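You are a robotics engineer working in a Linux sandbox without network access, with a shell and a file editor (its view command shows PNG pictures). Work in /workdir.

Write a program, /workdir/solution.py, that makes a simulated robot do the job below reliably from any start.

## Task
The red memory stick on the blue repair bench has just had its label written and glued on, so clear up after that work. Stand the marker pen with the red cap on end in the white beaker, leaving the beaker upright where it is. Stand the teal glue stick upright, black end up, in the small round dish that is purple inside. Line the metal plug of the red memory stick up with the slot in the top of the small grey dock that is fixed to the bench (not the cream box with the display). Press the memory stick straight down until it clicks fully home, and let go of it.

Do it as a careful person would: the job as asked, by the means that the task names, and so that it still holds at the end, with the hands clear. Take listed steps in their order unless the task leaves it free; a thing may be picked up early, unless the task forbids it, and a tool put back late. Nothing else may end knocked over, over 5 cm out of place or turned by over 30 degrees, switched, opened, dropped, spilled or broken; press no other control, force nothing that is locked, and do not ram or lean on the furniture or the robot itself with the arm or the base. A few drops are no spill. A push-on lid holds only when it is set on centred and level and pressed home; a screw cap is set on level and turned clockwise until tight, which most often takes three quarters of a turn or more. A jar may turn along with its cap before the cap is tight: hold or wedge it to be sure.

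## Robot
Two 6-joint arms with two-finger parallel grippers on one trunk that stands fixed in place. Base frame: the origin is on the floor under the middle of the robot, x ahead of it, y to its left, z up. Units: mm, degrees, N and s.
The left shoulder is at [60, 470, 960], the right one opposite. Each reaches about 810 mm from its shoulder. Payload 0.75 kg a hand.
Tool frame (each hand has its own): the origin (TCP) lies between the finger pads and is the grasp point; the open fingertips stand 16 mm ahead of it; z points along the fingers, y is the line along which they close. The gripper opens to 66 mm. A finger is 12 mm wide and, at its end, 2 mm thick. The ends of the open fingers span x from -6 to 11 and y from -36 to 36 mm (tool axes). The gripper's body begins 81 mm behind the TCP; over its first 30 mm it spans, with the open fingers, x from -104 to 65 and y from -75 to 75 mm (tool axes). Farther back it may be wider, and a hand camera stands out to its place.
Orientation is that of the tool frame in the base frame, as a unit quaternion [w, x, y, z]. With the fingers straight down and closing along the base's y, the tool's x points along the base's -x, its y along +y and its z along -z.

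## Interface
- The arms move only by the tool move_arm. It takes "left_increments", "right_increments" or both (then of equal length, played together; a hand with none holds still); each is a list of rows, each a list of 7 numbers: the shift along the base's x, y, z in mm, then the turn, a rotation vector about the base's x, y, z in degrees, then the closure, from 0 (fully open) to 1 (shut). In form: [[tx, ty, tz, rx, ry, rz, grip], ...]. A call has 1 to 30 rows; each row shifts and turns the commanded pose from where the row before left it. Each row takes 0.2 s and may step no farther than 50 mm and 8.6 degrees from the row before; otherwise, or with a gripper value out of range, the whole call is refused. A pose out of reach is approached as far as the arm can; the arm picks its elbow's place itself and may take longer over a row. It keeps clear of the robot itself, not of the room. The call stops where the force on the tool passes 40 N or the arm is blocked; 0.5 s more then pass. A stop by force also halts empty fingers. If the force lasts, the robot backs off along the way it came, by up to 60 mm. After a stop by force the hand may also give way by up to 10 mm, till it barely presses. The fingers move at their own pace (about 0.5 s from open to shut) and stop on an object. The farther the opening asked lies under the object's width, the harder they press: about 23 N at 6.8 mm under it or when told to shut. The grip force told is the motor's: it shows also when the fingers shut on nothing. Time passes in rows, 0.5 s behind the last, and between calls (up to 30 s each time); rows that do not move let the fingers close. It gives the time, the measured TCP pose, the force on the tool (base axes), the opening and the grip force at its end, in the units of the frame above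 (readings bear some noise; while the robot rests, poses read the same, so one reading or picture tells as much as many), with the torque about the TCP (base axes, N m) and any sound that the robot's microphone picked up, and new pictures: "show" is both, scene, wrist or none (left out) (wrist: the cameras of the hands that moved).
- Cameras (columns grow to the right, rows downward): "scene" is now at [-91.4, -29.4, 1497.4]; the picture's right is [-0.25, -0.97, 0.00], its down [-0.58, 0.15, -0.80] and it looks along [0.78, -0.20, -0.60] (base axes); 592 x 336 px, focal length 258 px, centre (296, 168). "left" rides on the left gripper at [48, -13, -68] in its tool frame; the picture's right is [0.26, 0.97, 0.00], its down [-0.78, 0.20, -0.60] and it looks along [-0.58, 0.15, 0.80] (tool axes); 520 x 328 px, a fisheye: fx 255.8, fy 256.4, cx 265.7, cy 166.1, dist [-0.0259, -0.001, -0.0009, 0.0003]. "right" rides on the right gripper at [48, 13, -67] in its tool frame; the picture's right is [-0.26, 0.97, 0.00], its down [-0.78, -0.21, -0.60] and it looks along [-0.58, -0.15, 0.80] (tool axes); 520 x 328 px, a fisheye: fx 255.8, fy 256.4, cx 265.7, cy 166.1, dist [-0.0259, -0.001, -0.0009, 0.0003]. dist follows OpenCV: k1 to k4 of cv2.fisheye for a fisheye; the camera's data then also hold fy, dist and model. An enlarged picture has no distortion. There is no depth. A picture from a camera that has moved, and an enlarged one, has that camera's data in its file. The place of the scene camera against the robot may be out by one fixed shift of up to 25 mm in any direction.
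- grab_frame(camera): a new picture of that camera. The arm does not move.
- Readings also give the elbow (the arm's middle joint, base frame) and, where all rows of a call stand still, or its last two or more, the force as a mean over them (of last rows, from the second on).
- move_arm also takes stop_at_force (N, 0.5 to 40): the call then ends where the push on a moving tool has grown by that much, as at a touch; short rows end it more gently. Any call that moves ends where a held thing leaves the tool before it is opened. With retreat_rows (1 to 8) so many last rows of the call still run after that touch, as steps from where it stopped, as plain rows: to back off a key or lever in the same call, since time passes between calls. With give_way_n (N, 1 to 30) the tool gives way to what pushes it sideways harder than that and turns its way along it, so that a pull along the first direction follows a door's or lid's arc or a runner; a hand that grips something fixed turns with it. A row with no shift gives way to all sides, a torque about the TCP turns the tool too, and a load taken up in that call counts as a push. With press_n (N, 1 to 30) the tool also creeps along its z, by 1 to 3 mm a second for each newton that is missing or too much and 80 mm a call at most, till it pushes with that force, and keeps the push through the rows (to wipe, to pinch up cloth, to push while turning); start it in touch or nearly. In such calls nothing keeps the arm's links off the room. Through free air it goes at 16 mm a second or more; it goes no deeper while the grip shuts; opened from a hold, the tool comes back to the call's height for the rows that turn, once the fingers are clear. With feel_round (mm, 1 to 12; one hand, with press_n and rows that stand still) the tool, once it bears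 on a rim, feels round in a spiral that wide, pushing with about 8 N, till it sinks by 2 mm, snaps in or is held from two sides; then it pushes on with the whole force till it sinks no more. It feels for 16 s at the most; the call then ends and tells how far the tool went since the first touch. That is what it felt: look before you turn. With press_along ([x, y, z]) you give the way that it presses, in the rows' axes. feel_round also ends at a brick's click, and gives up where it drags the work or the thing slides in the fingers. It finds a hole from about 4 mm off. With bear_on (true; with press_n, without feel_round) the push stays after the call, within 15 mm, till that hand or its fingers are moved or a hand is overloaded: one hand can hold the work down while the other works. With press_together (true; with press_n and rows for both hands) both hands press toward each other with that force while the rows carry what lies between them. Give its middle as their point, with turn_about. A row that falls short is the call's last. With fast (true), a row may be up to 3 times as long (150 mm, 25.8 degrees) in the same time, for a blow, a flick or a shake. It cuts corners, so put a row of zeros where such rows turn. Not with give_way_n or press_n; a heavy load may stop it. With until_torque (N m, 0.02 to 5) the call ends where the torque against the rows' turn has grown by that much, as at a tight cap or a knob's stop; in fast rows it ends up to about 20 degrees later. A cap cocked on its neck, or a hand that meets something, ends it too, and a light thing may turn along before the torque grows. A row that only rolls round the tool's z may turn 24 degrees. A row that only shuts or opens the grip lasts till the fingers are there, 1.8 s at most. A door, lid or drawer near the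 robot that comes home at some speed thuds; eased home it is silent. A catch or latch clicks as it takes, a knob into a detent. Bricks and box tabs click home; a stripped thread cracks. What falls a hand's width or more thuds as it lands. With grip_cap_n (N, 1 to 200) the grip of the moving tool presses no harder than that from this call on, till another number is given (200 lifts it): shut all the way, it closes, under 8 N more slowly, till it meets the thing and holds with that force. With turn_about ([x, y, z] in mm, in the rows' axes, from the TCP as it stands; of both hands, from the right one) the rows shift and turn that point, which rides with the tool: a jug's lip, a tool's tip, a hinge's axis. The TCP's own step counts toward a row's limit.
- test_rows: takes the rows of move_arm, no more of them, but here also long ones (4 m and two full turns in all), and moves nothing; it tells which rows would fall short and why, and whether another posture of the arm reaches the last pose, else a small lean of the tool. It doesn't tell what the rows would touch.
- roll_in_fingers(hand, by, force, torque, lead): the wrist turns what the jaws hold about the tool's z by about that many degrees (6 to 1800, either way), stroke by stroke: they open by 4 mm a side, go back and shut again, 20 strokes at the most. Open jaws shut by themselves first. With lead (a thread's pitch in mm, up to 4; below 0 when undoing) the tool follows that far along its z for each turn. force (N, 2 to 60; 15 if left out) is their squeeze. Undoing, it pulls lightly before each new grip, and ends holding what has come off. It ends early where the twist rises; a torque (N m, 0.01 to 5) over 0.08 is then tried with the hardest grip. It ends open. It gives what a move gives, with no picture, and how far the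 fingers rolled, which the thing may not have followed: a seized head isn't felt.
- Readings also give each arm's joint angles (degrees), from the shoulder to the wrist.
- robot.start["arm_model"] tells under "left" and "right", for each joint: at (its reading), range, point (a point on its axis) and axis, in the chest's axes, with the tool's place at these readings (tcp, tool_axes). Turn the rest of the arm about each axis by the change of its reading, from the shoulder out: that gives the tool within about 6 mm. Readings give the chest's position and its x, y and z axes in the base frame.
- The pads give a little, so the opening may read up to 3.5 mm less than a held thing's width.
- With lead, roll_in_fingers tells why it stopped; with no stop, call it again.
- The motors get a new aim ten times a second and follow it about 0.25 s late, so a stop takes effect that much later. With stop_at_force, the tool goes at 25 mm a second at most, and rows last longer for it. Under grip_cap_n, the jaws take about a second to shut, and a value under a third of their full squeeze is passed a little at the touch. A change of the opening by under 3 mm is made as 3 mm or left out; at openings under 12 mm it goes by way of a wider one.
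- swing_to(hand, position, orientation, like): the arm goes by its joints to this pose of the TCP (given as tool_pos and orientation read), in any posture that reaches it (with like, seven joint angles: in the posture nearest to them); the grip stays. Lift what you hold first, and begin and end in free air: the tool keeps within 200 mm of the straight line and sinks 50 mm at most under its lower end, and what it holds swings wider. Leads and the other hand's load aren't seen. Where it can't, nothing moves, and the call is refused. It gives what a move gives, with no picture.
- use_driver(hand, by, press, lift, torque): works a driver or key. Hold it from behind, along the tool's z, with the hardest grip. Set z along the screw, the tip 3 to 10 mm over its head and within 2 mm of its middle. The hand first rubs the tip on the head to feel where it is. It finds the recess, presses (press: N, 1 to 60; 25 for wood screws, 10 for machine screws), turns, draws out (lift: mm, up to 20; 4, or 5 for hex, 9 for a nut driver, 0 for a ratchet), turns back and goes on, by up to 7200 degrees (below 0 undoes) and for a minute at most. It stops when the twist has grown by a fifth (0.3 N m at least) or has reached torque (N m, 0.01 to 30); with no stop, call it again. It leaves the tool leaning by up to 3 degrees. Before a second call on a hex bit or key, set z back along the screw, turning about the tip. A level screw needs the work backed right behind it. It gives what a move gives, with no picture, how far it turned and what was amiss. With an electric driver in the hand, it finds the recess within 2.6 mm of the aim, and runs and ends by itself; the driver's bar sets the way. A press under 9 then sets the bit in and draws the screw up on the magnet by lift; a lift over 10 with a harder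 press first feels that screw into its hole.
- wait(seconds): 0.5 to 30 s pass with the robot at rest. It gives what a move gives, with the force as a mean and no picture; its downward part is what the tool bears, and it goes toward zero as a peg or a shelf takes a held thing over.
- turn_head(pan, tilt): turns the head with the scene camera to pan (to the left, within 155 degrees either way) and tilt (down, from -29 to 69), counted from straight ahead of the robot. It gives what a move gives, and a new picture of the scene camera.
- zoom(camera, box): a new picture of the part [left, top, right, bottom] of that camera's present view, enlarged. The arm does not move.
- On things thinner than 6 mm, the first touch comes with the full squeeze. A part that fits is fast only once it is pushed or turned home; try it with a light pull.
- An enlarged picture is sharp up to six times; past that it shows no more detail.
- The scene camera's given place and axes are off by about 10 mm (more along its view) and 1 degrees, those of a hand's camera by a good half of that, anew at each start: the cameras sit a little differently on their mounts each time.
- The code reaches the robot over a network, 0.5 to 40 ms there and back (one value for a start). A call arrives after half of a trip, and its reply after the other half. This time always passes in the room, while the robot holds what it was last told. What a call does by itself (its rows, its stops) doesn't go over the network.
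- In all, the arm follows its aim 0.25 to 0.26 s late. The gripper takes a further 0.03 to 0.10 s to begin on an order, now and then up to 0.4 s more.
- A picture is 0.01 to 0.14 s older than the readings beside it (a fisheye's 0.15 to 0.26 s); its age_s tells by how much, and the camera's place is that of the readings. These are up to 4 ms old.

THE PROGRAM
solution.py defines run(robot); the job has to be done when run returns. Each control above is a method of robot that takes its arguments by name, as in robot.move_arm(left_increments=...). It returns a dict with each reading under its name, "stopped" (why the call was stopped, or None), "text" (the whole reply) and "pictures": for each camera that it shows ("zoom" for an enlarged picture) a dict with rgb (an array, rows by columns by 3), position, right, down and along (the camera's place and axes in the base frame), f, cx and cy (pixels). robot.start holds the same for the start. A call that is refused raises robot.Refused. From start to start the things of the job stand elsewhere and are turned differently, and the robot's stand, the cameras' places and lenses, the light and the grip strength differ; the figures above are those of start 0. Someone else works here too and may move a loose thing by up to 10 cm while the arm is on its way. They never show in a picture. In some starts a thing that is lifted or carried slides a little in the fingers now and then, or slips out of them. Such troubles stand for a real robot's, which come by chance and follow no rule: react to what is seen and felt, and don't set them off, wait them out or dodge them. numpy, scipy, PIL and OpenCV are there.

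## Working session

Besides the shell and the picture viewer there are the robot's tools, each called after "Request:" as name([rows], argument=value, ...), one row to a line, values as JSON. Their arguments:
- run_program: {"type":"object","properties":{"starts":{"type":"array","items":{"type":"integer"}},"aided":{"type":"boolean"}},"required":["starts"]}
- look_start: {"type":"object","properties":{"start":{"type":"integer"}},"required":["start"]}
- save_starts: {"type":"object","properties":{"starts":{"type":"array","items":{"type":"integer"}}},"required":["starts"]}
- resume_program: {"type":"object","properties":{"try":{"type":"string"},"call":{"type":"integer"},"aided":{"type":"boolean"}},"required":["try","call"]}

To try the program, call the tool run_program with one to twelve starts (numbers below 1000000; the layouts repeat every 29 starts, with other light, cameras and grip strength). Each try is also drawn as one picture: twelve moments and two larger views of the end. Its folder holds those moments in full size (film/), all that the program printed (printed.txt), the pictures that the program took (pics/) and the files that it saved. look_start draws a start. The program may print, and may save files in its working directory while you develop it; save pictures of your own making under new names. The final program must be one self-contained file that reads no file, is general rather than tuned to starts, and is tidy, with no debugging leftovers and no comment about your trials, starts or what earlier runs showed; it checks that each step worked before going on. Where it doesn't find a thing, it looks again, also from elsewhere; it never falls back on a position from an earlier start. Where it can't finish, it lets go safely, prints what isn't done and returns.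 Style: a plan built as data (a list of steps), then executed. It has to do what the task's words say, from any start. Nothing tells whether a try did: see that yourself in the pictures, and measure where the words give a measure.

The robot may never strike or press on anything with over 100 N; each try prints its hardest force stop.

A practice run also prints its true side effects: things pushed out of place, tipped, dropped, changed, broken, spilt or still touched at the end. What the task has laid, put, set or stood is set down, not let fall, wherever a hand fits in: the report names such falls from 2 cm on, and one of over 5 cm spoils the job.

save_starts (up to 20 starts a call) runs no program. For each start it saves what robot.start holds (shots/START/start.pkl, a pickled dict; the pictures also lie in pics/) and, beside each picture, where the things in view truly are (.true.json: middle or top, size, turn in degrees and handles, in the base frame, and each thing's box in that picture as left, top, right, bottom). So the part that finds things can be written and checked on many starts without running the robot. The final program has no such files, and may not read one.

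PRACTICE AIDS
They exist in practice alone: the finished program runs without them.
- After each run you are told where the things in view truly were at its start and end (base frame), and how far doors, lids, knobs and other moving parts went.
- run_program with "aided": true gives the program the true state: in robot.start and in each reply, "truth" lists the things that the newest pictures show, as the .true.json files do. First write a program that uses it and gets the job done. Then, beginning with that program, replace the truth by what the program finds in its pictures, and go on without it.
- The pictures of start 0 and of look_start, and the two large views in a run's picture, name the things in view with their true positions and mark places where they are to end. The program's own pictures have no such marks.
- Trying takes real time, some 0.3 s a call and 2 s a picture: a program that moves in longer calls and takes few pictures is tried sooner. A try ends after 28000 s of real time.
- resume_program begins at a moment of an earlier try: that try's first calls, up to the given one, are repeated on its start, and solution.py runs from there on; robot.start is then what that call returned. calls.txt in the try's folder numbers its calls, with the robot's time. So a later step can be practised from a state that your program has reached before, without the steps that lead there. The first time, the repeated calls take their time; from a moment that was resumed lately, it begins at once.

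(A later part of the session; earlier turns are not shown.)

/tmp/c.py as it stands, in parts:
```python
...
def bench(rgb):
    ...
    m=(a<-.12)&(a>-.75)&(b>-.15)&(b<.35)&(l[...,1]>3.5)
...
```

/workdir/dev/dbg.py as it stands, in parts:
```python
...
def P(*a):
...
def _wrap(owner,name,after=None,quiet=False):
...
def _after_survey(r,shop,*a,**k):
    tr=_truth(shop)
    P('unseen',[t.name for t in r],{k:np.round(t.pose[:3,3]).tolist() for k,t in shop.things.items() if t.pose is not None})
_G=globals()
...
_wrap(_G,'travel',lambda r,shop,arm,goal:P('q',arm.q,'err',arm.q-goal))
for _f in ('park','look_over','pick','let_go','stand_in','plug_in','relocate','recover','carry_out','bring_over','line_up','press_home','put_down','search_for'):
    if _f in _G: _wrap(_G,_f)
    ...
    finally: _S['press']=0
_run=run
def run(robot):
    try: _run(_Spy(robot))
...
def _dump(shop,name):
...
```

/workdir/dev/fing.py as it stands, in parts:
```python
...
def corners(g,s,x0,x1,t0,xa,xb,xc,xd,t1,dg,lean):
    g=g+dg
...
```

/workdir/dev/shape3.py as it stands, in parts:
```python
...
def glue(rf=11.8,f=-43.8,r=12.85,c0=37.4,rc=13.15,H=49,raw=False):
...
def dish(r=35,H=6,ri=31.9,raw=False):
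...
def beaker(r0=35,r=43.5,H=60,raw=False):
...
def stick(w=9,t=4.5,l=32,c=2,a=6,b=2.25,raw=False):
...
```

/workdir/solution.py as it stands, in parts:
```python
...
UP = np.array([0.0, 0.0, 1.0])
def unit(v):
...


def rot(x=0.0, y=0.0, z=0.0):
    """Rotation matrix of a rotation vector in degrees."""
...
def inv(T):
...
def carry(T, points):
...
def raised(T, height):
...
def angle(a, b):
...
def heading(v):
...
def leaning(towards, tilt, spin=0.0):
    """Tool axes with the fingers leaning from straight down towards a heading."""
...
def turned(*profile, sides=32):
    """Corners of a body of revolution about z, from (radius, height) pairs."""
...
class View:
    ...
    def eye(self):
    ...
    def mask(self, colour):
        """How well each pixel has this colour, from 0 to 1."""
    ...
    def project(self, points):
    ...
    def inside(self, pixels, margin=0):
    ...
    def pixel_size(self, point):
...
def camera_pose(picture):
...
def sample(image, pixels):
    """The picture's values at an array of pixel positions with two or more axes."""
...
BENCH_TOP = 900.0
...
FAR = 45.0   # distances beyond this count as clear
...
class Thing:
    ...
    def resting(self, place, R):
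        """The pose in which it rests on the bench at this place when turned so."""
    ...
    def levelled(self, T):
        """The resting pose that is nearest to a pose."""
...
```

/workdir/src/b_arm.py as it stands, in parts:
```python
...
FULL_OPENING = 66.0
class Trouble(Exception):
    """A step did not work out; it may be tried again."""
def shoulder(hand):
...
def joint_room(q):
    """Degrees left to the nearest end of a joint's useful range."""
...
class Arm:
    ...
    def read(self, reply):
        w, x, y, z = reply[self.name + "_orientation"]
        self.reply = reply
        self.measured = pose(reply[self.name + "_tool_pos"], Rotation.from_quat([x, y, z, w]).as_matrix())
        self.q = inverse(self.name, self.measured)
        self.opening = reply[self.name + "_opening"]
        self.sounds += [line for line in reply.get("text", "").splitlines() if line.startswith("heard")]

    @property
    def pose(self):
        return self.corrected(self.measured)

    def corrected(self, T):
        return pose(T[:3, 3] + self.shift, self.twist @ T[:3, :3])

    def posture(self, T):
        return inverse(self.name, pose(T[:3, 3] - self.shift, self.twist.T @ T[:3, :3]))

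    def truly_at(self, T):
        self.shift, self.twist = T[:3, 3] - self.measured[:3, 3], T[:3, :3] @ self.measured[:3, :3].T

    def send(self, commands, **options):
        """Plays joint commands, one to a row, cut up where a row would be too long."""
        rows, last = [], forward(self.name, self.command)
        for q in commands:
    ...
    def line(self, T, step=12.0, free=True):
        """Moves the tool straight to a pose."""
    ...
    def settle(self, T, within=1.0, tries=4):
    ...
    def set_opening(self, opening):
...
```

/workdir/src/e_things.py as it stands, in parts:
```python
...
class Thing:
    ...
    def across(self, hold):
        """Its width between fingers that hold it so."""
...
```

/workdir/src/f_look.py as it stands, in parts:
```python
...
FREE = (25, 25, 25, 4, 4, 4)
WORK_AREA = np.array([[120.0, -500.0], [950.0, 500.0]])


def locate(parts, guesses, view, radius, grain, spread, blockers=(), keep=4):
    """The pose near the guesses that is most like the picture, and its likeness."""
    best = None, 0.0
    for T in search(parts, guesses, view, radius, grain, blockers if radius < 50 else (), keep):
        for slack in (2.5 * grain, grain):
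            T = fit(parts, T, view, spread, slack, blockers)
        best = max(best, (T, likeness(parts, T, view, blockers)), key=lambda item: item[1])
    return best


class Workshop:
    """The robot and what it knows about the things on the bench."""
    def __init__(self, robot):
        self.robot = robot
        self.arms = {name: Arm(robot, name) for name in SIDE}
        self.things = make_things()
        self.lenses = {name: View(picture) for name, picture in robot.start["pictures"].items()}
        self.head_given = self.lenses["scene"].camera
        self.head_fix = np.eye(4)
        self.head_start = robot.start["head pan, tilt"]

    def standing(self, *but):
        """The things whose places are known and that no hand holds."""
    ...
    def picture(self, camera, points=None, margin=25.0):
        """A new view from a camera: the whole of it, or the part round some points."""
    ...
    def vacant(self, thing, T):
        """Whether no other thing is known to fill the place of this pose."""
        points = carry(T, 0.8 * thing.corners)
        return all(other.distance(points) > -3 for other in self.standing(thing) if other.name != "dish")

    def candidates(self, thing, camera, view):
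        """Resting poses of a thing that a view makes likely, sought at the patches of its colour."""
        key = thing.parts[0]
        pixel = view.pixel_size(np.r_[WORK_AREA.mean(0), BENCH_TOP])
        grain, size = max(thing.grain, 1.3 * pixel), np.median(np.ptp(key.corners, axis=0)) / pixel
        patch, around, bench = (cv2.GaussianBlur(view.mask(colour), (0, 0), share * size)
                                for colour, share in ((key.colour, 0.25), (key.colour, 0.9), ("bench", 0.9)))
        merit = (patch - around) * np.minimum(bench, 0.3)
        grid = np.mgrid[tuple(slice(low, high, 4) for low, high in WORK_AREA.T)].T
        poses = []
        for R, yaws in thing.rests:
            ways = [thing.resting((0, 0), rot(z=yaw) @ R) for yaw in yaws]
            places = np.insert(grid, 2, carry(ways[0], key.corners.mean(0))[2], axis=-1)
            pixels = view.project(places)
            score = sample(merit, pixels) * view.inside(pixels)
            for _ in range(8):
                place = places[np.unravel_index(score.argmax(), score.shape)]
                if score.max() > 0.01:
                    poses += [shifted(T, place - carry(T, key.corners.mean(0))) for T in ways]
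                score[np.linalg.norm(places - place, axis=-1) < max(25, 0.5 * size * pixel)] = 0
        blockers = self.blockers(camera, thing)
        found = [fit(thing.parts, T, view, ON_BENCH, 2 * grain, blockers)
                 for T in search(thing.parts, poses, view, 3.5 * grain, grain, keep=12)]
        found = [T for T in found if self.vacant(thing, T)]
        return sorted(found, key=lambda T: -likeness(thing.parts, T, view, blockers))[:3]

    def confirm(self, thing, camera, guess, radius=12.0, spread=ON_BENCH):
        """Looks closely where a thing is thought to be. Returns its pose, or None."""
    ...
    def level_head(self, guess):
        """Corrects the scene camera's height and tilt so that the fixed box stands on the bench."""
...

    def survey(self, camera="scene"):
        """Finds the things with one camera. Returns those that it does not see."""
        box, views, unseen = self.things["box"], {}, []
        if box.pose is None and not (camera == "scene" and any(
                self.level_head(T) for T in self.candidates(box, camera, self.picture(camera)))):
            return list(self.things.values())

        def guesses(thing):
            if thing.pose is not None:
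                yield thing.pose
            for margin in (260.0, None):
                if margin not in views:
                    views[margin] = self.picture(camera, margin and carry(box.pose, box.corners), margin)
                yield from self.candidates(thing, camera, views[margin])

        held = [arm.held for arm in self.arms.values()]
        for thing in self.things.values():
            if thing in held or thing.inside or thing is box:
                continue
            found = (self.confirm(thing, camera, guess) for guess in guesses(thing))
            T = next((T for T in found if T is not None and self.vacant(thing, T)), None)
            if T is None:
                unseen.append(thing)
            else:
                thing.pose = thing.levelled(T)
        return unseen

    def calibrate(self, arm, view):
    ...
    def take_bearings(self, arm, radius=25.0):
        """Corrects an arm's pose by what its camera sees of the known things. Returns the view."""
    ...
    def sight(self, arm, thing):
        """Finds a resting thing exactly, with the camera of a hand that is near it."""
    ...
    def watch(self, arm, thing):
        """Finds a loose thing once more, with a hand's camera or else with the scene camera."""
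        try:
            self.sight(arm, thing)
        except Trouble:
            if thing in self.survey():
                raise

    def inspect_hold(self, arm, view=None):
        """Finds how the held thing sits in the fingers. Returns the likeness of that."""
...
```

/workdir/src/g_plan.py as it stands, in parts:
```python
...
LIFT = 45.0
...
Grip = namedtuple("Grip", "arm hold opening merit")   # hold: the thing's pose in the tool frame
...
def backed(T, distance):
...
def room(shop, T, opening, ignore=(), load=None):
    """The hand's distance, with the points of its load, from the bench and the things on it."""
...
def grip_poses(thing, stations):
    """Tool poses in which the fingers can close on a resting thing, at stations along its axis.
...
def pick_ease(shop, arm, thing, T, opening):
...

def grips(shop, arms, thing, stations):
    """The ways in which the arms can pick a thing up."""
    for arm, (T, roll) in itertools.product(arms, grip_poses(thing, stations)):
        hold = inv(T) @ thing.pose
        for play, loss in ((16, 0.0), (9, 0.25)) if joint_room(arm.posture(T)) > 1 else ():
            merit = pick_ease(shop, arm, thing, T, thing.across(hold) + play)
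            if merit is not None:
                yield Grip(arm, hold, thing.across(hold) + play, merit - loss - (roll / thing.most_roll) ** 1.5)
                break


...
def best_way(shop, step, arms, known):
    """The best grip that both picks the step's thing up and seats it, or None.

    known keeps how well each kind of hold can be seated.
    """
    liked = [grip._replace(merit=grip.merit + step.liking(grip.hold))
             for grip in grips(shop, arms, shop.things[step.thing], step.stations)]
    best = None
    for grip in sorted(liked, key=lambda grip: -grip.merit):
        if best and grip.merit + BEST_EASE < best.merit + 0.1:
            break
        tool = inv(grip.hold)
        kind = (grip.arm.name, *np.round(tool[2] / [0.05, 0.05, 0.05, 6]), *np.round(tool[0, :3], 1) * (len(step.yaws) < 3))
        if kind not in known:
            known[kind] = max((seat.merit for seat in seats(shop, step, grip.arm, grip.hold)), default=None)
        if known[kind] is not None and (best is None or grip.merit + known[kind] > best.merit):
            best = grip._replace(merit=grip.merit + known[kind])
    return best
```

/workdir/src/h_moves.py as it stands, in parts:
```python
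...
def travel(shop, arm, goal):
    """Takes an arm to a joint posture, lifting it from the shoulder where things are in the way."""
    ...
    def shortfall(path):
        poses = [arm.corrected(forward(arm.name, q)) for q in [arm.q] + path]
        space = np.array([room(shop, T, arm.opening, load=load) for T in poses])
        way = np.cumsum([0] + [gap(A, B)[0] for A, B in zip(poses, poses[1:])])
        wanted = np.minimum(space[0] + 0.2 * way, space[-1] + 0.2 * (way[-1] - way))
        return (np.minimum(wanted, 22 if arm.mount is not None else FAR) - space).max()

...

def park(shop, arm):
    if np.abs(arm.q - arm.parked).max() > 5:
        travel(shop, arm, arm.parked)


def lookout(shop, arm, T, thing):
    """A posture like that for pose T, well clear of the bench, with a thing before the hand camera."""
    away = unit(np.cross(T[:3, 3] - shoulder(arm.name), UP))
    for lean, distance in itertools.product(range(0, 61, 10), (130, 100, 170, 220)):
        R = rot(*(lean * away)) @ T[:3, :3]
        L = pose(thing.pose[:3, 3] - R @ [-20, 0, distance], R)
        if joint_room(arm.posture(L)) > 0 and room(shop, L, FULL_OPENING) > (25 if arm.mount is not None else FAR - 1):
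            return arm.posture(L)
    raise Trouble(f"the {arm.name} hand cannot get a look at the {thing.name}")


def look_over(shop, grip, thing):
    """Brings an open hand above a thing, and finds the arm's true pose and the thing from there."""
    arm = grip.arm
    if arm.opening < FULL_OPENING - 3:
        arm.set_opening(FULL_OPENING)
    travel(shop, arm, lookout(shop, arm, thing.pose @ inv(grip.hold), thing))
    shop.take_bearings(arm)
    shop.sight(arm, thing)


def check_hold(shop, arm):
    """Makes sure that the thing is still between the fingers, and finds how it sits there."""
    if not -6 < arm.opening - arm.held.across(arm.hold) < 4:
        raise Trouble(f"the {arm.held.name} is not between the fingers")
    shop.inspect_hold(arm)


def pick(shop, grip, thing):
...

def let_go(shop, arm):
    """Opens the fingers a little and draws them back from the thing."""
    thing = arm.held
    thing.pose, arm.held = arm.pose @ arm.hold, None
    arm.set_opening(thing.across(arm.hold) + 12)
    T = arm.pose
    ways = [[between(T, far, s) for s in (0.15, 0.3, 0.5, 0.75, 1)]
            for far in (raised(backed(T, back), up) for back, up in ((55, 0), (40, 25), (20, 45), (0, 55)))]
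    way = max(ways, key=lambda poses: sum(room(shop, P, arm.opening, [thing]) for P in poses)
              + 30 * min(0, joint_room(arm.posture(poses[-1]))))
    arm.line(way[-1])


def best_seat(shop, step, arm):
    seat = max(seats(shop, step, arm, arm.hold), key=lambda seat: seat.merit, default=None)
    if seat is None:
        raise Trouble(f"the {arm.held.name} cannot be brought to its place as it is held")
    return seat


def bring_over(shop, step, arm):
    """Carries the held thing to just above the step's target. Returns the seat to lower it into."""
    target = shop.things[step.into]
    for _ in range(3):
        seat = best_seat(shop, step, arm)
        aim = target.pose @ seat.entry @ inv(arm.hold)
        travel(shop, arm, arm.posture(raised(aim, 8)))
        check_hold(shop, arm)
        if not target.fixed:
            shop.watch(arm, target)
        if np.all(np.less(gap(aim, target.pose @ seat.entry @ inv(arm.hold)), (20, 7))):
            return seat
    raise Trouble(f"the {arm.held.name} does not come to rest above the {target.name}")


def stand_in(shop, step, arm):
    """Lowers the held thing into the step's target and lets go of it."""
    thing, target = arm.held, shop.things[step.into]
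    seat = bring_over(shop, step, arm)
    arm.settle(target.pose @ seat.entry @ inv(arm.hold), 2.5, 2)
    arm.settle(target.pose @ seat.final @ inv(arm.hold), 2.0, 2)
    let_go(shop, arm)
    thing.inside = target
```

```bash
cd /workdir && python - <<'E'
def sub(p,a,b):
    s=open(p).read(); assert a in s,(p,a); open(p,'w').write(s.replace(a,b))
G='src/g_plan.py'
sub(G,'''    liked = [grip._replace(merit=grip.merit + step.liking(grip.hold))
             for grip in grips(shop, arms, shop.things[step.thing], step.stations)]
    best = None
    for grip in sorted(liked, key=lambda grip: -grip.merit):
''','''    best = None
    for grip in grips(shop, arms, shop.things[step.thing], step.stations, step.side):
''')
sub(G,'''def grips(shop, arms, thing, stations):
    """The ways in which the arms can pick a thing up."""
    for arm, (T, roll) in itertools.product(arms, grip_poses(thing, stations)):
        hold = inv(T) @ thing.pose
        for play, loss in ((16, 0.0), (9, 0.25)) if joint_room(arm.posture(T)) > 1 else ():
            merit = pick_ease(shop, arm, thing, T, thing.across(hold) + play)
            if merit is not None:
                yield Grip(arm, hold, thing.across(hold) + play, merit - loss - (roll / thing.most_roll) ** 1.5)
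                break
''','''def grips(shop, arms, thing, stations, side=0):
    """The ways in which the arms can pick a thing up, the best first.

    With side 1 or -1 the thing must reach out towards the hand camera or away from it.
    """
    found = []
    for arm, (T, roll) in itertools.product(arms, grip_poses(thing, stations)):
        hold = inv(T) @ thing.pose
        if side * hold[0, 3] < 0 or joint_room(arm.posture(T)) < 1:
            continue
        for play, loss in ((16, 0.0), (9, 0.25)):
            opening = thing.across(hold) + play
            merit = pick_ease(shop, arm, thing, T, opening)
            if merit is not None:
                found.append(Grip(arm, hold, opening, merit - loss - (roll / thing.most_roll) ** 1.5))
                break
    return sorted(found, key=lambda grip: -grip.merit)
''')
open(G,'a').write('''def spots(shop, thing):
    """Poses in which a thing could rest, the same side up, on bare parts of the bench, in mixed order."""
    grid = bench_grid(BENCH_TOP)
    pixels = shop.overview.project(grid)
    bare = (sample(shop.overview.mask("bench"), pixels) > 0.3) & shop.overview.inside(pixels)
    margin = cv2.distanceTransform(np.uint8(bare), cv2.DIST_L2, 3) * GRID
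    places = grid[::4, ::4][margin[::4, ::4] > 25]
    ways = [(place, yaw) for place in places for yaw in range(0, 360, 20)
            if np.linalg.norm(place - thing.pose[:3, 3]) < 260]
    for k in np.random.default_rng(0).permutation(len(ways)):
        T = thing.resting(ways[k][0], rot(z=ways[k][1]) @ thing.pose[:3, :3])
        points = carry(T, thing.points)
        if (sample(margin, (points[None, :, :2] - WORK_AREA[0]) / GRID).min() > 12
                and all(other.distance(points) > 20 for other in shop.standing(thing))):
            yield T


def better_place(shop, step):
    """A grip, and a pose to set the step's thing down in with it, from which the step can be done."""
    thing = shop.things[step.thing]
    ways, now, known, found = grips(shop, shop.arms.values(), thing, step.stations), thing.pose, {}, []
    for T in itertools.islice(spots(shop, thing), 120):
        eases = ((grip, pick_ease(shop, grip.arm, thing, T @ inv(grip.hold), grip.opening)) for grip in ways[:150])
        grip, merit = next(((grip, merit) for grip, merit in eases if (merit or 0) > 1), (None, None))
        if grip:
            thing.pose = T
            onward = best_way(shop, step, shop.arms.values(), known)
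            thing.pose = now
            found += [(grip.merit + merit + onward.merit, grip, T)] if onward else []
        if len(found) >= 5:
            break
    if not found:
        raise Trouble(f"no hand can take the {thing.name} so as to {step.words}")
    return max(found, key=lambda item: item[0])[1:]


''')
F='src/f_look.py'
sub(F,'''WORK_AREA = np.array([[120.0, -500.0], [950.0, 500.0]])
''','''WORK_AREA = np.array([[120.0, -500.0], [950.0, 600.0]])
GRID = 4.0


def bench_grid(height):
    """Points over the work area; rows run along y and columns along x."""
    grid = np.mgrid[tuple(slice(low, high, GRID) for low, high in WORK_AREA.T)].T
    return np.insert(grid, 2, height, axis=-1)
''')
sub(F,'''        grid = np.mgrid[tuple(slice(low, high, 4) for low, high in WORK_AREA.T)].T
        poses = []''','''        poses = []''')
sub(F,'''places = np.insert(grid, 2, carry(ways[0], key.corners.mean(0))[2], axis=-1)''','''places = bench_grid(carry(ways[0], key.corners.mean(0))[2])''')
sub(F,'''for other in self.standing(thing) if other.name != "dish")''','''for other in self.standing(thing)
                   if "dish" not in (thing.name, other.name))''')
sub(F,'''        self.head_start = robot.start["head pan, tilt"]
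''','''        self.head_start = robot.start["head pan, tilt"]
        self.overview = None   # the last view of the whole work area
''')
sub(F,'''    def survey(self, camera="scene"):
        """Finds the things with one camera. Returns those that it does not see."""
        box, views, unseen = self.things["box"], {}, []
        if box.pose is None and not (camera == "scene" and any(
                self.level_head(T) for T in self.candidates(box, camera, self.picture(camera)))):
            return list(self.things.values())
''','''    def turn_head(self, pan, tilt):
        reply = self.robot.turn_head(pan=float(pan), tilt=float(tilt))
        self.head_given = camera_pose(reply["pictures"]["scene"])
        if self.things["box"].pose is not None:
            self.level_head(self.things["box"].pose)

    def survey(self, things, camera="scene"):
        """Finds things with one camera. Returns those that it does not see."""
        box, views, unseen = self.things["box"], {}, []
        if box.pose is None and not (camera == "scene" and any(
                self.level_head(T) for T in self.candidates(box, camera, self.picture(camera)))):
            return things
''')
sub(F,'''                yield from self.candidates(thing, camera, views[margin])

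        held = [arm.held for arm in self.arms.values()]
        for thing in self.things.values():
            if thing in held or thing.inside or thing is box:
                continue
''','''                yield from self.candidates(thing, camera, views[margin])

        for thing in things:
''')
sub(F,'''            else:
                thing.pose = thing.levelled(T)
        return unseen''','''            else:
                thing.pose = thing.levelled(T)
        return unseen''')
sub(F,'''            if thing in self.survey():''','''            if self.survey([thing]):''')
H='src/h_moves.py'
sub(H,'''def lookout(shop, arm, T, thing):
    """A posture like that for pose T, well clear of the bench, with a thing before the hand camera."""
    away = unit(np.cross(T[:3, 3] - shoulder(arm.name), UP))
    for lean, distance in itertools.product(range(0, 61, 10), (130, 100, 170, 220)):
        R = rot(*(lean * away)) @ T[:3, :3]
        L = pose(thing.pose[:3, 3] - R @ [-20, 0, distance], R)
        if joint_room(arm.posture(L)) > 0 and room(shop, L, FULL_OPENING) > (25 if arm.mount is not None else FAR - 1):
            return arm.posture(L)
    raise Trouble(f"the {arm.name} hand cannot get a look at the {thing.name}")


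def look_over(shop, grip, thing):
    """Brings an open hand above a thing, and finds the arm's true pose and the thing from there."""
    arm = grip.arm
    if arm.opening < FULL_OPENING - 3:
        arm.set_opening(FULL_OPENING)
    travel(shop, arm, lookout(shop, arm, thing.pose @ inv(grip.hold), thing))
    shop.take_bearings(arm)
    shop.sight(arm, thing)
''','''def look_at(shop, arm, point, axes, distances):
    """Points an open hand at a point, turned as nearly as it can like axes, and takes its bearings."""
    hinge = unit(np.cross(point - shoulder(arm.name), UP))
    for lean, distance in itertools.product(range(0, 61, 10), distances):
        R = rot(*(lean * hinge)) @ axes
        T = pose(point - R @ [-0.15, 0, 1] * distance, R)
        if joint_room(arm.posture(T)) > 0 and room(shop, T, FULL_OPENING) >= arm.berth:
            if arm.opening < FULL_OPENING - 3:
                arm.set_opening(FULL_OPENING)
            travel(shop, arm, arm.posture(T))
            shop.take_bearings(arm)
            return
    raise Trouble(f"the {arm.name} hand cannot get a look at the bench there")


def look_over(shop, grip, thing):
    look_at(shop, grip.arm, thing.pose[:3, 3], (thing.pose @ inv(grip.hold))[:3, :3], (130, 100, 170, 220))
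    shop.sight(grip.arm, thing)
''')
sub(H,"22 if arm.mount is not None else FAR) - space","arm.berth) - space")
sub(H,'''def best_seat(''','''def set_down(shop, arm, T):
    """Sets the held thing down on the bench in a resting pose."""
    travel(shop, arm, arm.posture(raised(T, LIFT) @ inv(arm.hold)))
    check_hold(shop, arm)
    arm.settle(raised(T, -1.5) @ inv(arm.hold), 2.0, 2)
    let_go(shop, arm)


def best_seat(''')
sub(H,'''    let_go(shop, arm)
    thing.inside = target
''','''    let_go(shop, arm)
''')
sub(H,'''    thing, target = arm.held, shop.things[step.into]
    seat = bring_over''','''    target = shop.things[step.into]
    seat = bring_over''')
sub(H,'''    if not -6 < arm.opening - arm.held.across(arm.hold) < 4:''','''    if not arm.holding():''')
B='src/b_arm.py'
sub(B,'''    def corrected(self, T):''','''    @property
    def berth(self):
        """How far the hand keeps off things on its way: farther until its camera has been used."""
        return FAR - 1 if self.mount is None else 22.0

    def holding(self):
        return self.held is not None and -6 < self.opening - self.held.across(self.hold) < 4

    def corrected(self, T):''')
E
cat > src/x_check.py <<'E'
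# ------------------------------------------------------------------ checks


def shows_in_mouth(shop, pen, beaker):
    """Whether a red end of the pen shows in the mouth of the beaker."""
    mouth = carry(beaker.pose, turned((42, 45), (54, 80), sides=16))
    view = shop.picture("scene", mouth, 15)
    region = cv2.fillConvexPoly(np.zeros_like(view.mask("red")), cv2.convexHull(np.int32(view.project(mouth))), 1)
    return (view.mask("red") * region).sum() * view.pixel_size(mouth[0]) ** 2 > 40


def stands_within(shop, glue, dish):
    """Whether the glue stick is seen upright, black end up, inside the rim of the dish."""
    T = shop.confirm(glue, "scene", raised(glue.resting(dish.pose[:3, 3], np.eye(3)), 3), 22.0)
    if T is None or np.linalg.norm(T[:2, 3] - dish.pose[:2, 3]) > 21:
        return False
    glue.pose = T
    return True


def is_seated(shop, stick, dock):
    """Whether the stick has clicked home and been seen there."""
    return stick.inside is dock


E
cat > src/y_steps.py <<'E'
# -------------------------------------------------------------------- plan

# A step takes a thing and stands it in a target with place; holds tells whether that is so.
# stations: where the fingers may take the thing, along its axis from its middle
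# side: whether the held thing reaches towards the hand camera (1) or away from it (-1)
# either_end, yaws, leans: how the thing may be turned in the target
# floor: where its lower end comes to, from the target's middle; depth: how far it is lowered
Step = namedtuple("Step", "words thing into place holds stations side either_end yaws leans floor depth")

PLAN = [
    Step("stand the marker pen in the beaker", "pen", "beaker", stand_in, shows_in_mouth,
         stations=(-56, -47, 47, 54), side=-1, either_end=True, yaws=range(0, 360, 15), leans=(0, -8, 8, -16, 16),
         floor=-50.0, depth=130.0),
    Step("stand the glue stick in the dish", "glue", "dish", stand_in, stands_within,
         stations=(8, 20), side=1, either_end=False, yaws=range(0, 360, 15), leans=(0,), floor=-3.5, depth=30.0),
    Step("press the memory stick into the dock", "stick", "dock", plug_in, is_seated,
         stations=(12,), side=1, either_end=False, yaws=(0, 180), leans=(0,), floor=10.0, depth=18.0),
]
TRIES = 7   # for each step


E
cat > src/z_run.py <<'E'
def clear_hands(shop):
    """Sets down whatever a hand still holds, and takes both hands off the bench."""
    for arm in shop.arms.values():
        thing = arm.held
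        if arm.holding():
            shop.inspect_hold(arm)
            arm.line(raised(arm.pose, 15))
            free = itertools.chain([thing.pose] * shop.vacant(thing, thing.pose), spots(shop, thing))
            set_down(shop, arm, next((T for T in free if pick_ease(
                shop, arm, thing, raised(T, 3) @ inv(arm.hold), arm.opening + 12) is not None), thing.pose))
        arm.held = None
        if np.abs(arm.q - arm.parked).max() > 5:
            if room(shop, arm.pose, arm.opening) < 10:
                arm.line(raised(backed(arm.pose, 25), 15))
            travel(shop, arm, arm.parked)


def look_again(shop, things):
    """Seeks things with the head turned, then with each hand's camera. Returns those still unseen."""
    known = [thing.pose[:3, 3] for thing in shop.standing()]
    middle = np.mean(known, axis=0) if known else np.r_[WORK_AREA.mean(0), BENCH_TOP]
    ray = middle - shop.head_given[:3, 3]
    for aside in (-20, 20, 0):
        shop.turn_head(heading(ray) + aside, angle(ray, UP) - 90)
        things = things and shop.survey(things)
    for arm in shop.arms.values():
        if things and known:
            point = middle + 0.2 * (shoulder(arm.name) - middle) * [1, 1, 0]
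            look_at(shop, arm, point, leaning(heading(point - shoulder(arm.name)), 5), (220, 170, 270))
            things = shop.survey(things, arm.name)
            travel(shop, arm, arm.parked)
    return things


def review(shop):
    """Looks at the whole job afresh. Returns the steps that are not done and the things not seen."""
    def find(things):
        unseen = shop.survey(things)
        return unseen and look_again(shop, unseen)

    unseen = find([thing for thing in (shop.things[step.into] for step in PLAN) if thing.pose is None or not thing.fixed])
    left = []
    for step in PLAN:
        thing, target = shop.things[step.thing], shop.things[step.into]
        done = thing.pose is not None and target.pose is not None and step.holds(shop, thing, target)
        thing.inside = target if done else None
        left += [] if done else [step]
    unseen += find([shop.things[step.thing] for step in left])
    shop.overview = shop.picture("scene") if left else None
    return left, unseen


def carry_out(shop, step):
    """Does one step, or first moves its thing to where the step can be done from."""
    thing = shop.things[step.thing]
    grip = best_way(shop, step, shop.arms.values(), {})
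    if grip is None:
        grip, spot = better_place(shop, step)
        look_over(shop, grip, thing)
        pick(shop, grip, thing)
        set_down(shop, grip.arm, spot)
        return
    look_over(shop, grip, thing)
    grip = best_way(shop, step, [grip.arm], {})
    if grip is None:
        raise Trouble(f"the {thing.name} cannot be taken as it lies")
    pick(shop, grip, thing)
    step.place(shop, step, grip.arm)


def run(robot):
    shop = Workshop(robot)
    tries, left = {step.words: 0 for step in PLAN}, PLAN
    for _ in range(TRIES * len(PLAN) + 5):
        try:
            clear_hands(shop)
            left, unseen = review(shop)
            step = next((step for step in left if tries[step.words] < TRIES), None)
            if step is None:
                break
            missing = [thing.name for thing in unseen if thing in (shop.things[step.thing], shop.things[step.into])]
            tries[step.words] += 3 if missing else 1
            if missing:
                raise Trouble("not seen: " + ", ".join(missing))
            carry_out(shop, step)
        except (Trouble, robot.Refused) as trouble:
            print(f"Trouble: {trouble}")
    for step in left:
        print(f"Not done: {step.words}")
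    if not left:
        print("All steps are done.")
E
python - <<'E'
def sub(p,a,b):
    s=open(p).read(); assert a in s,(p,a); open(p,'w').write(s.replace(a,b))
sub('/workdir/src/i_plug.py','''            let_go(shop, arm)
            stick.pose, stick.inside = home, dock
            return
''','''            let_go(shop, arm)
            T = shop.confirm(stick, arm.name, home, 6.0, (3, 3, 3, 2, 2, 2))
            if T is None or angle(T[:3, 2], UP) > 8:
                raise Trouble("the memory stick is not seen standing in the dock")
            stick.pose, stick.inside = home, dock
            return
''')
D='/workdir/dev/dbg.py'
sub(D,"'park','look_over'","'clear_hands','look_again','look_at','set_down','better_place','look_over'")
sub(D,"_run=run\n","""_wrap(_G,'review',lambda r,shop:P('left',[s.thing for s in r[0]],'unseen',[t.name for t in r[1]]))
_co=carry_out
def carry_out(shop,step):
    if not os.path.exists('start.pkl'): pickle.dump(shop.robot.start,open('start.pkl','wb'))
    _dump(shop,'st%d.pkl'%_S['calls']); return _co(shop,step)
_run=run
""")
sub(D,"P('unseen',[t.name for t in r],{k:np.round(t.pose[:3,3]).tolist() for k,t in shop.things.items() if t.pose is not None})","P('unseen',[t.name for t in r],{t.name[-5:]:np.round(t.pose[:3,3]).astype(int).tolist() for t in a[0] if t.pose is not None})")
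E
sed -i 's/^def park(shop, arm):/def park_(shop, arm):/' src/h_moves.py && python - <<'E'
import re
p='/workdir/src/h_moves.py'; s=open(p).read(); s=re.sub(r'def park_\(.*?\n\n\n','',s,flags=re.S); open(p,'w').write(s)
E
dev/mk.sh dev/dbg.py; python -m pyflakes solution.py 2>/dev/null | head; python -c "exec(open('/workdir/solution.py').read())"
```

```text
(no output)
```

Request:
run_program(starts=[10,19,5,22], aided=true)

```text
start 10: the program ran to its end; ended at 140 s after 113 calls; force stops 0; side effects: none; picture: runs/017_start10/film.png
truly, at the start (base frame, mm): marker pen middle [523.0, -28.0, 909.0], turned 135.0 degrees; rinsing beaker middle [638.0, -129.0, 960.0], turned -105.0 degrees; bed glue dauber middle [484.0, 175.0, 949.0], turned -53.0 degrees; glue dish middle [549.0, 69.0, 906.0], turned 126.0 degrees; memory stick dock middle [587.0, 163.0, 915.0], turned -135.0 degrees; first aid cabinet door middle [464.0, -606.0, 1530.0], turned to 0.0 degrees (shut 0.0, open 105.0)
truly, at the end (base frame, mm): marker pen middle [638.0, -129.0, 971.0], turned 79.0 degrees; rinsing beaker middle [638.0, -129.0, 960.0], turned -105.0 degrees; bed glue dauber middle [548.0, 70.0, 952.0], turned -68.0 degrees; glue dish middle [549.0, 69.0, 906.0], turned 126.0 degrees; memory stick dock middle [587.0, 163.0, 915.0], turned -135.0 degrees; first aid cabinet door middle [464.0, -606.0, 1530.0], turned to 0.0 degrees (shut 0.0, open 105.0)
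truly, parts that move: first aid cabinet door turns from 0 (shut) to 105 (open) degrees: 0 at the start, 0 to 0 on the way, 0 at the end; writer copy button slides from 0 (shut) to 3 (open) mm: -0 at the start, -0 to -0 on the way, -0 at the end; writer file dial turns from 0 (shut) to 120 (open) degrees: 0 at the start, 0 to 0 on the way, 0 at the end; laptop power button slides from 0 (shut) to 2 (open) mm: -0 at the start, -0 to -0 on the way, -0 at the end
All steps are done.

start 19: the program ran to its end; ended at 267 s after 187 calls; force stops 1, the hardest at 43 N; side effects: none; picture: runs/017_start19/film.png
truly, at the start (base frame, mm): marker pen middle [505.0, -124.0, 909.0], turned -58.0 degrees; rinsing beaker middle [637.0, -204.0, 960.0], turned 58.0 degrees; bed glue dauber middle [450.0, 129.0, 949.0], turned 7.0 degrees; glue dish middle [510.0, 64.0, 908.0], turned 67.0 degrees; memory stick dock middle [552.0, 127.0, 915.0], turned -135.0 degrees; first aid cabinet door middle [429.0, -642.0, 1530.0], turned to 0.0 degrees (shut 0.0, open 105.0)
truly, at the end (base frame, mm): marker pen middle [633.0, -198.0, 971.0], turned 14.0 degrees; rinsing beaker middle [637.0, -204.0, 960.0], turned 58.0 degrees; bed glue dauber middle [507.0, 65.0, 954.0], turned -4.0 degrees; glue dish middle [510.0, 64.0, 908.0], turned 67.0 degrees; memory stick dock middle [552.0, 127.0, 915.0], turned -135.0 degrees; first aid cabinet door middle [429.0, -642.0, 1530.0], turned to 0.0 degrees (shut 0.0, open 105.0)
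truly, parts that move: first aid cabinet door turns from 0 (shut) to 105 (open) degrees: 0 at the start, 0 to 0 on the way, 0 at the end; writer file dial turns from 0 (shut) to 120 (open) degrees: 0 at the start, 0 to 0 on the way, 0 at the end; writer copy button slides from 0 (shut) to 3 (open) mm: -0 at the start, -0 to -0 on the way, -0 at the end; laptop power button slides from 0 (shut) to 2 (open) mm: -0 at the start, -0 to -0 on the way, -0 at the end
Trouble: the hand camera does not show the plug and the slot clearly
Trouble: the left arm was stopped: stopped in row 4 (left hand): the force on the tool passed its limit at 43 N (the readings are from after the stop); the commanded pose is now the measured one
All steps are done.

start 5: the program ran to its end; ended at 317 s after 430 calls; force stops 0; side effects: marker on the floor; picture: runs/017_start5/film.png
truly, at the start (base frame, mm): marker pen middle [521.0, -43.0, 909.0], turned -36.0 degrees; rinsing beaker middle [680.0, -175.0, 960.0], turned 106.0 degrees; bed glue dauber middle [564.0, 216.0, 949.0], turned 39.0 degrees; glue dish middle [524.0, 76.0, 906.0], turned 136.0 degrees; memory stick dock middle [587.0, 163.0, 915.0], turned -135.0 degrees; first aid cabinet door middle [464.0, -606.0, 1530.0], turned to 0.0 degrees (shut 0.0, open 105.0)
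truly, at the end (base frame, mm): marker pen middle [374.0, -413.0, 8.0], turned -69.0 degrees; rinsing beaker middle [680.0, -175.0, 960.0], turned 106.0 degrees; bed glue dauber middle [522.0, 76.0, 952.0], turned 39.0 degrees; glue dish middle [524.0, 76.0, 906.0], turned 136.0 degrees; memory stick dock middle [587.0, 163.0, 915.0], turned -135.0 degrees; first aid cabinet door middle [464.0, -606.0, 1530.0], turned to 0.0 degrees (shut 0.0, open 105.0)
truly, parts that move: first aid cabinet door turns from 0 (shut) to 105 (open) degrees: 0 at the start, 0 to 0 on the way, 0 at the end; writer copy button slides from 0 (shut) to 3 (open) mm: -0 at the start, -0 to -0 on the way, -0 at the end; writer file dial turns from 0 (shut) to 120 (open) degrees: 0 at the start, 0 to 0 on the way, 0 at the end; laptop power button slides from 0 (shut) to 2 (open) mm: -0 at the start, -0 to -0 on the way, -0 at the end
Trouble: the marker pen is not between the fingers
Trouble: not seen: marker pen
Trouble: not seen: marker pen
Not done: stand the marker pen in the beaker

start 22: the program ran to its end; ended at 150 s after 115 calls; force stops 0; side effects: first aid cabinet door1 is still touched; picture: runs/017_start22/film.png
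truly, at the start (base frame, mm): marker pen middle [330.0, 84.0, 909.0], turned 106.0 degrees; rinsing beaker middle [493.0, -63.0, 960.0], turned -116.0 degrees; bed glue dauber middle [235.0, 211.0, 949.0], turned -179.0 degrees; glue dish middle [466.0, 234.0, 906.0], turned -112.0 degrees; memory stick dock middle [410.0, 269.0, 915.0], turned -135.0 degrees; memory stick middle [276.0, 191.0, 904.0], turned 135.0 degrees; first aid cabinet door middle [287.0, -500.0, 1530.0], turned to 0.0 degrees (shut 0.0, open 105.0); writer copy button middle [511.0, 151.0, 944.0], slid to -0.0 (shut 0.0, open 3.0); writer file dial middle [555.0, 194.0, 950.0], turned to 0.0 degrees (shut 0.0, open 120.0); timing belt middle [566.0, 438.0, 903.0], turned -133.0 degrees
truly, at the end (base frame, mm): marker pen middle [501.0, -51.0, 970.0], turned -158.0 degrees; rinsing beaker middle [493.0, -63.0, 960.0], turned -116.0 degrees; bed glue dauber middle [464.0, 235.0, 952.0], turned -165.0 degrees; glue dish middle [466.0, 234.0, 906.0], turned -112.0 degrees; memory stick dock middle [410.0, 269.0, 915.0], turned -135.0 degrees; memory stick middle [410.0, 269.0, 946.0], turned 45.0 degrees; first aid cabinet door middle [287.0, -500.0, 1530.0], turned to 0.1 degrees (shut 0.0, open 105.0); writer file dial middle [555.0, 194.0, 950.0], turned to 0.0 degrees (shut 0.0, open 120.0); writer copy button middle [511.0, 151.0, 944.0], slid to -0.0 (shut 0.0, open 3.0); timing belt middle [566.0, 438.0, 903.0], turned -133.0 degrees
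truly, parts that move: first aid cabinet door turns from 0 (shut) to 105 (open) degrees: 0 at the start, 0 to 0.2 on the way, 0.1 at the end; writer copy button slides from 0 (shut) to 3 (open) mm: -0 at the start, -0 to -0 on the way, -0 at the end; writer file dial turns from 0 (shut) to 120 (open) degrees: 0 at the start, 0 to 0 on the way, 0 at the end; laptop power button slides from 0 (shut) to 2 (open) mm: -0 at the start, -0 to -0 on the way, -0 at the end; laptop lid turns from 0 (shut) to 125 (open) degrees: 108.1 at the start, 108.1 to 108.1 on the way, 108.1 at the end
All steps are done.
```

```bash
cd /workdir; for d in runs/017*; do echo == $d; cat $d/printed.txt; grep -E "TROUBLE|TEXT|END|Error|left \[" $d/log.txt | cut -c1-200; done
```

```text
== runs/017_start10
All steps are done.
 left ['pen', 'glue', 'stick'] unseen []
 left ['glue', 'stick'] unseen []
 left ['stick'] unseen []
  TEXT heard: snap
 left [] unseen []
END calls 113 cpu 24.87
== runs/017_start19
Trouble: the hand camera does not show the plug and the slot clearly
Trouble: the left arm was stopped: stopped in row 4 (left hand): the force on the tool passed its limit at 43 N (the readings are from after the stop); the commanded pose is now the measured one
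All steps are done.
 left ['pen', 'glue', 'stick'] unseen []
 left ['glue', 'stick'] unseen []
 left ['stick'] unseen []
  TROUBLE the hand camera does not show the plug and the slot clearly
   TEXT stopped in row 4 (left hand): the force on the tool passed its limit at 43 N (the readings are from after the stop); the commanded pose is now the measured one
   TROUBLE the left arm was stopped: stopped in row 4 (left hand): the force on the tool passed its limit at 43 N (the readings are from after the stop); the commanded pose is now the measured one
 left ['stick'] unseen []
  TEXT heard: snap
 left [] unseen []
END calls 187 cpu 39.63
== runs/017_start22
All steps are done.
 left ['pen', 'glue', 'stick'] unseen []
 left ['glue', 'stick'] unseen []
 left ['stick'] unseen []
  TEXT heard: snap
 left [] unseen []
END calls 115 cpu 28.53
== runs/017_start5
Trouble: the marker pen is not between the fingers
Trouble: not seen: marker pen
Trouble: not seen: marker pen
Not done: stand the marker pen in the beaker
 left ['pen', 'glue', 'stick'] unseen []
  TROUBLE the marker pen is not between the fingers
   TEXT heard: thud
 left ['pen', 'glue', 'stick'] unseen ['marker pen']
 left ['pen', 'glue', 'stick'] unseen ['marker pen']
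 left ['pen', 'glue', 'stick'] unseen ['marker pen']
 left ['pen', 'stick'] unseen ['marker pen']
  TEXT heard: snap
 left ['pen'] unseen ['marker pen']
END calls 430 cpu 95.76
```

```bash
cd /workdir && sed -n 1,75p runs/017_start5/log.txt | cut -c1-200 | grep -v "^ *locate v00[1-9]"
```

```text
clear_hands #0
review #0
 survey #0
  unseen [] {'eaker': [671, -159, 960], 'dish': [511, 89, 906], 'dock': [572, 177, 915]}
 survey #6
  unseen [] {'r pen': [510, -28, 909], 'stick': [440, 98, 904]}
 left ['pen', 'glue', 'stick'] unseen []
carry_out pen #11
 best_way pen #11
  -> grip(right m2.69 op34 at[ -4.   10.5 -61.2] z[0.32, -0.85, 0.42] x[0.15, -0.39, -0.91])
 look_over grip(right m2.69 op34 at[ -4.   10.5 -61.2] z[0.32, -0.85, 0.42] x[0.15, -0.39, -0.91]) marker pen #11
  look_at right #11
   travel right #11
    q [ 60.1  36.4  53.  -28.4  75.9 103.3] err [ 0.3  1.9 -1.1 -0.5  1.3 -0.2]
   take_bearings right #12
    bias [-14.8  16.3   3. ] [-1.6 -0.4  4.3]
  sight right marker pen #13
 best_way pen #14
  -> grip(right m2.64 op34 at[ -4.   10.5 -61.2] z[0.32, -0.85, 0.42] x[0.15, -0.39, -0.91])
 pick grip(right m2.64 op34 at[ -4.   10.5 -61.2] z[0.32, -0.85, 0.42] x[0.15, -0.39, -0.91]) marker pen #14
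  travel right #15
   q [ 57.8  42.   55.9 -28.6  67.9 110. ] err [ 0.   1.4  0.6  0.  -0.5  0.2]
  sight right marker pen #16
    locate v010 red 3 like 0.91 d [ 0.1 -1.2  1. ] [-0.4 -0.2 -0.1]
   line err [-1.3 -0.4 -1.3] [-0.3  0.2 -0.4] op 34.0 F [-11.5 -14.7   0.2] jr 23
   line err [ 0.1 -0.2 -3.6] [0.1 0.1 0.2] op 34.0 F [14.7 21.5 -0.1] jr 23
  sight right marker pen #19
    locate v011 red 3 like 0.91 d [-0.5 -0.3  0.3] [ 0.2 -0.5  0. ]
   line err [0.2 0.7 4.7] [ 0.1 -0.1 -0.1] op 34.0 F [ -8.3 -11.2   1.5] jr 21
   line err [0.9 1.  4.7] [ 0.3 -0.6  0.3] op 34.0 F [ 6.4 14.6 14.1] jr 22
   line err [  0.1  -2.4 -13.2] [-0.9  1.  -0.5] op 15.5 F [ 1.4  1.  -9.5] jr 22
  inspect_hold right #24
    locate v012 red 3 like 0.89 d [-0.4 -1.5  0.8] [-0.8 -1.   1.8]
   hold: tool at [ -5.3  13.8 -61.6] z [0.32, -0.85, 0.41] op 15.5 est [512.  -33.5 940.4] true (array([522., -47., 940.]), -39.0, 0)
 bring_over pen right #25
  best_seat pen right #25
   -> m1.42 tool z [0.9, 0.15, -0.41] x [0.4, 0.1, 0.91]
  travel right #25
   q [  32.5   35.7   35.3  -31.5   50.1 -146.6] err [-0.   0.1 -2.   1.5  1.  -1.6]
  TROUBLE the marker pen is not between the fingers
clear_hands #27
 travel right #27
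  q [ -0.  -21.7  93.3  -1.  106.8   1.3] err [-0.  -2.5  2.7 -1.1 -2.2  1.1]
review #28
 survey #28
   locate v013 white 1 like 0.99 d [ 0.  -0.  -0.2] [0.2 0.7 4.3]
   locate v014 purple 2 like 0.95 d [-0.   0.  -0.1] [ 0.   0.2 -1.3]
  unseen [] {'eaker': [671, -159, 960], 'dish': [511, 89, 906]}
  locate v015 teal 3 like 0.0
 survey #32
   locate v016 red 3 like 0.0
   locate v017 red 3 like 0.22 d [-15.6   9.8  -0. ] [-0. -0. 14.]
   locate v018 red 3 like 0.11 d [ 0.1 -1.9 -0. ] [-0.  -0.   2.1]
   locate v019 red 3 like 0.11 d [-0.7  5.2  0. ] [0.  0.  0.8]
   locate v020 red 3 like 0.23 d [-10.1  -2.3  -0. ] [  0.   -0.  -10.1]
   locate v021 red 3 like 0.22 d [5.8 8.  0. ] [-0.  -0.1 15.3]
   locate v022 red 3 like 0.07 d [10.8  3.2  0. ] [ 0.  -0.  17.8]
   locate v023 teal 3 like 0.85 d [ 0.8  0.4 -0. ] [ -0.1  -0.  -15.4]
   locate v024 red 2 like 0.85 d [-0.  -0.1 -0. ] [-0.1  0.1  0.3]
  unseen ['marker pen'] {'r pen': [511, -31, 909], 'stick': [440, 98, 904]}
 look_again #43
   locate v025 cream 1 like 0.99 d [-0.8  2.7 -0.1] [-0.1  0.   0. ]
  survey #45
    locate v026 red 3 like 0.0
    locate v027 red 3 like 0.12 d [7.3 9.2 0. ] [ -0.   -0.  -10.3]
    locate v028 red 3 like 0.08 d [8.6 0.4 0. ] [  0.  -0. -14.]
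```

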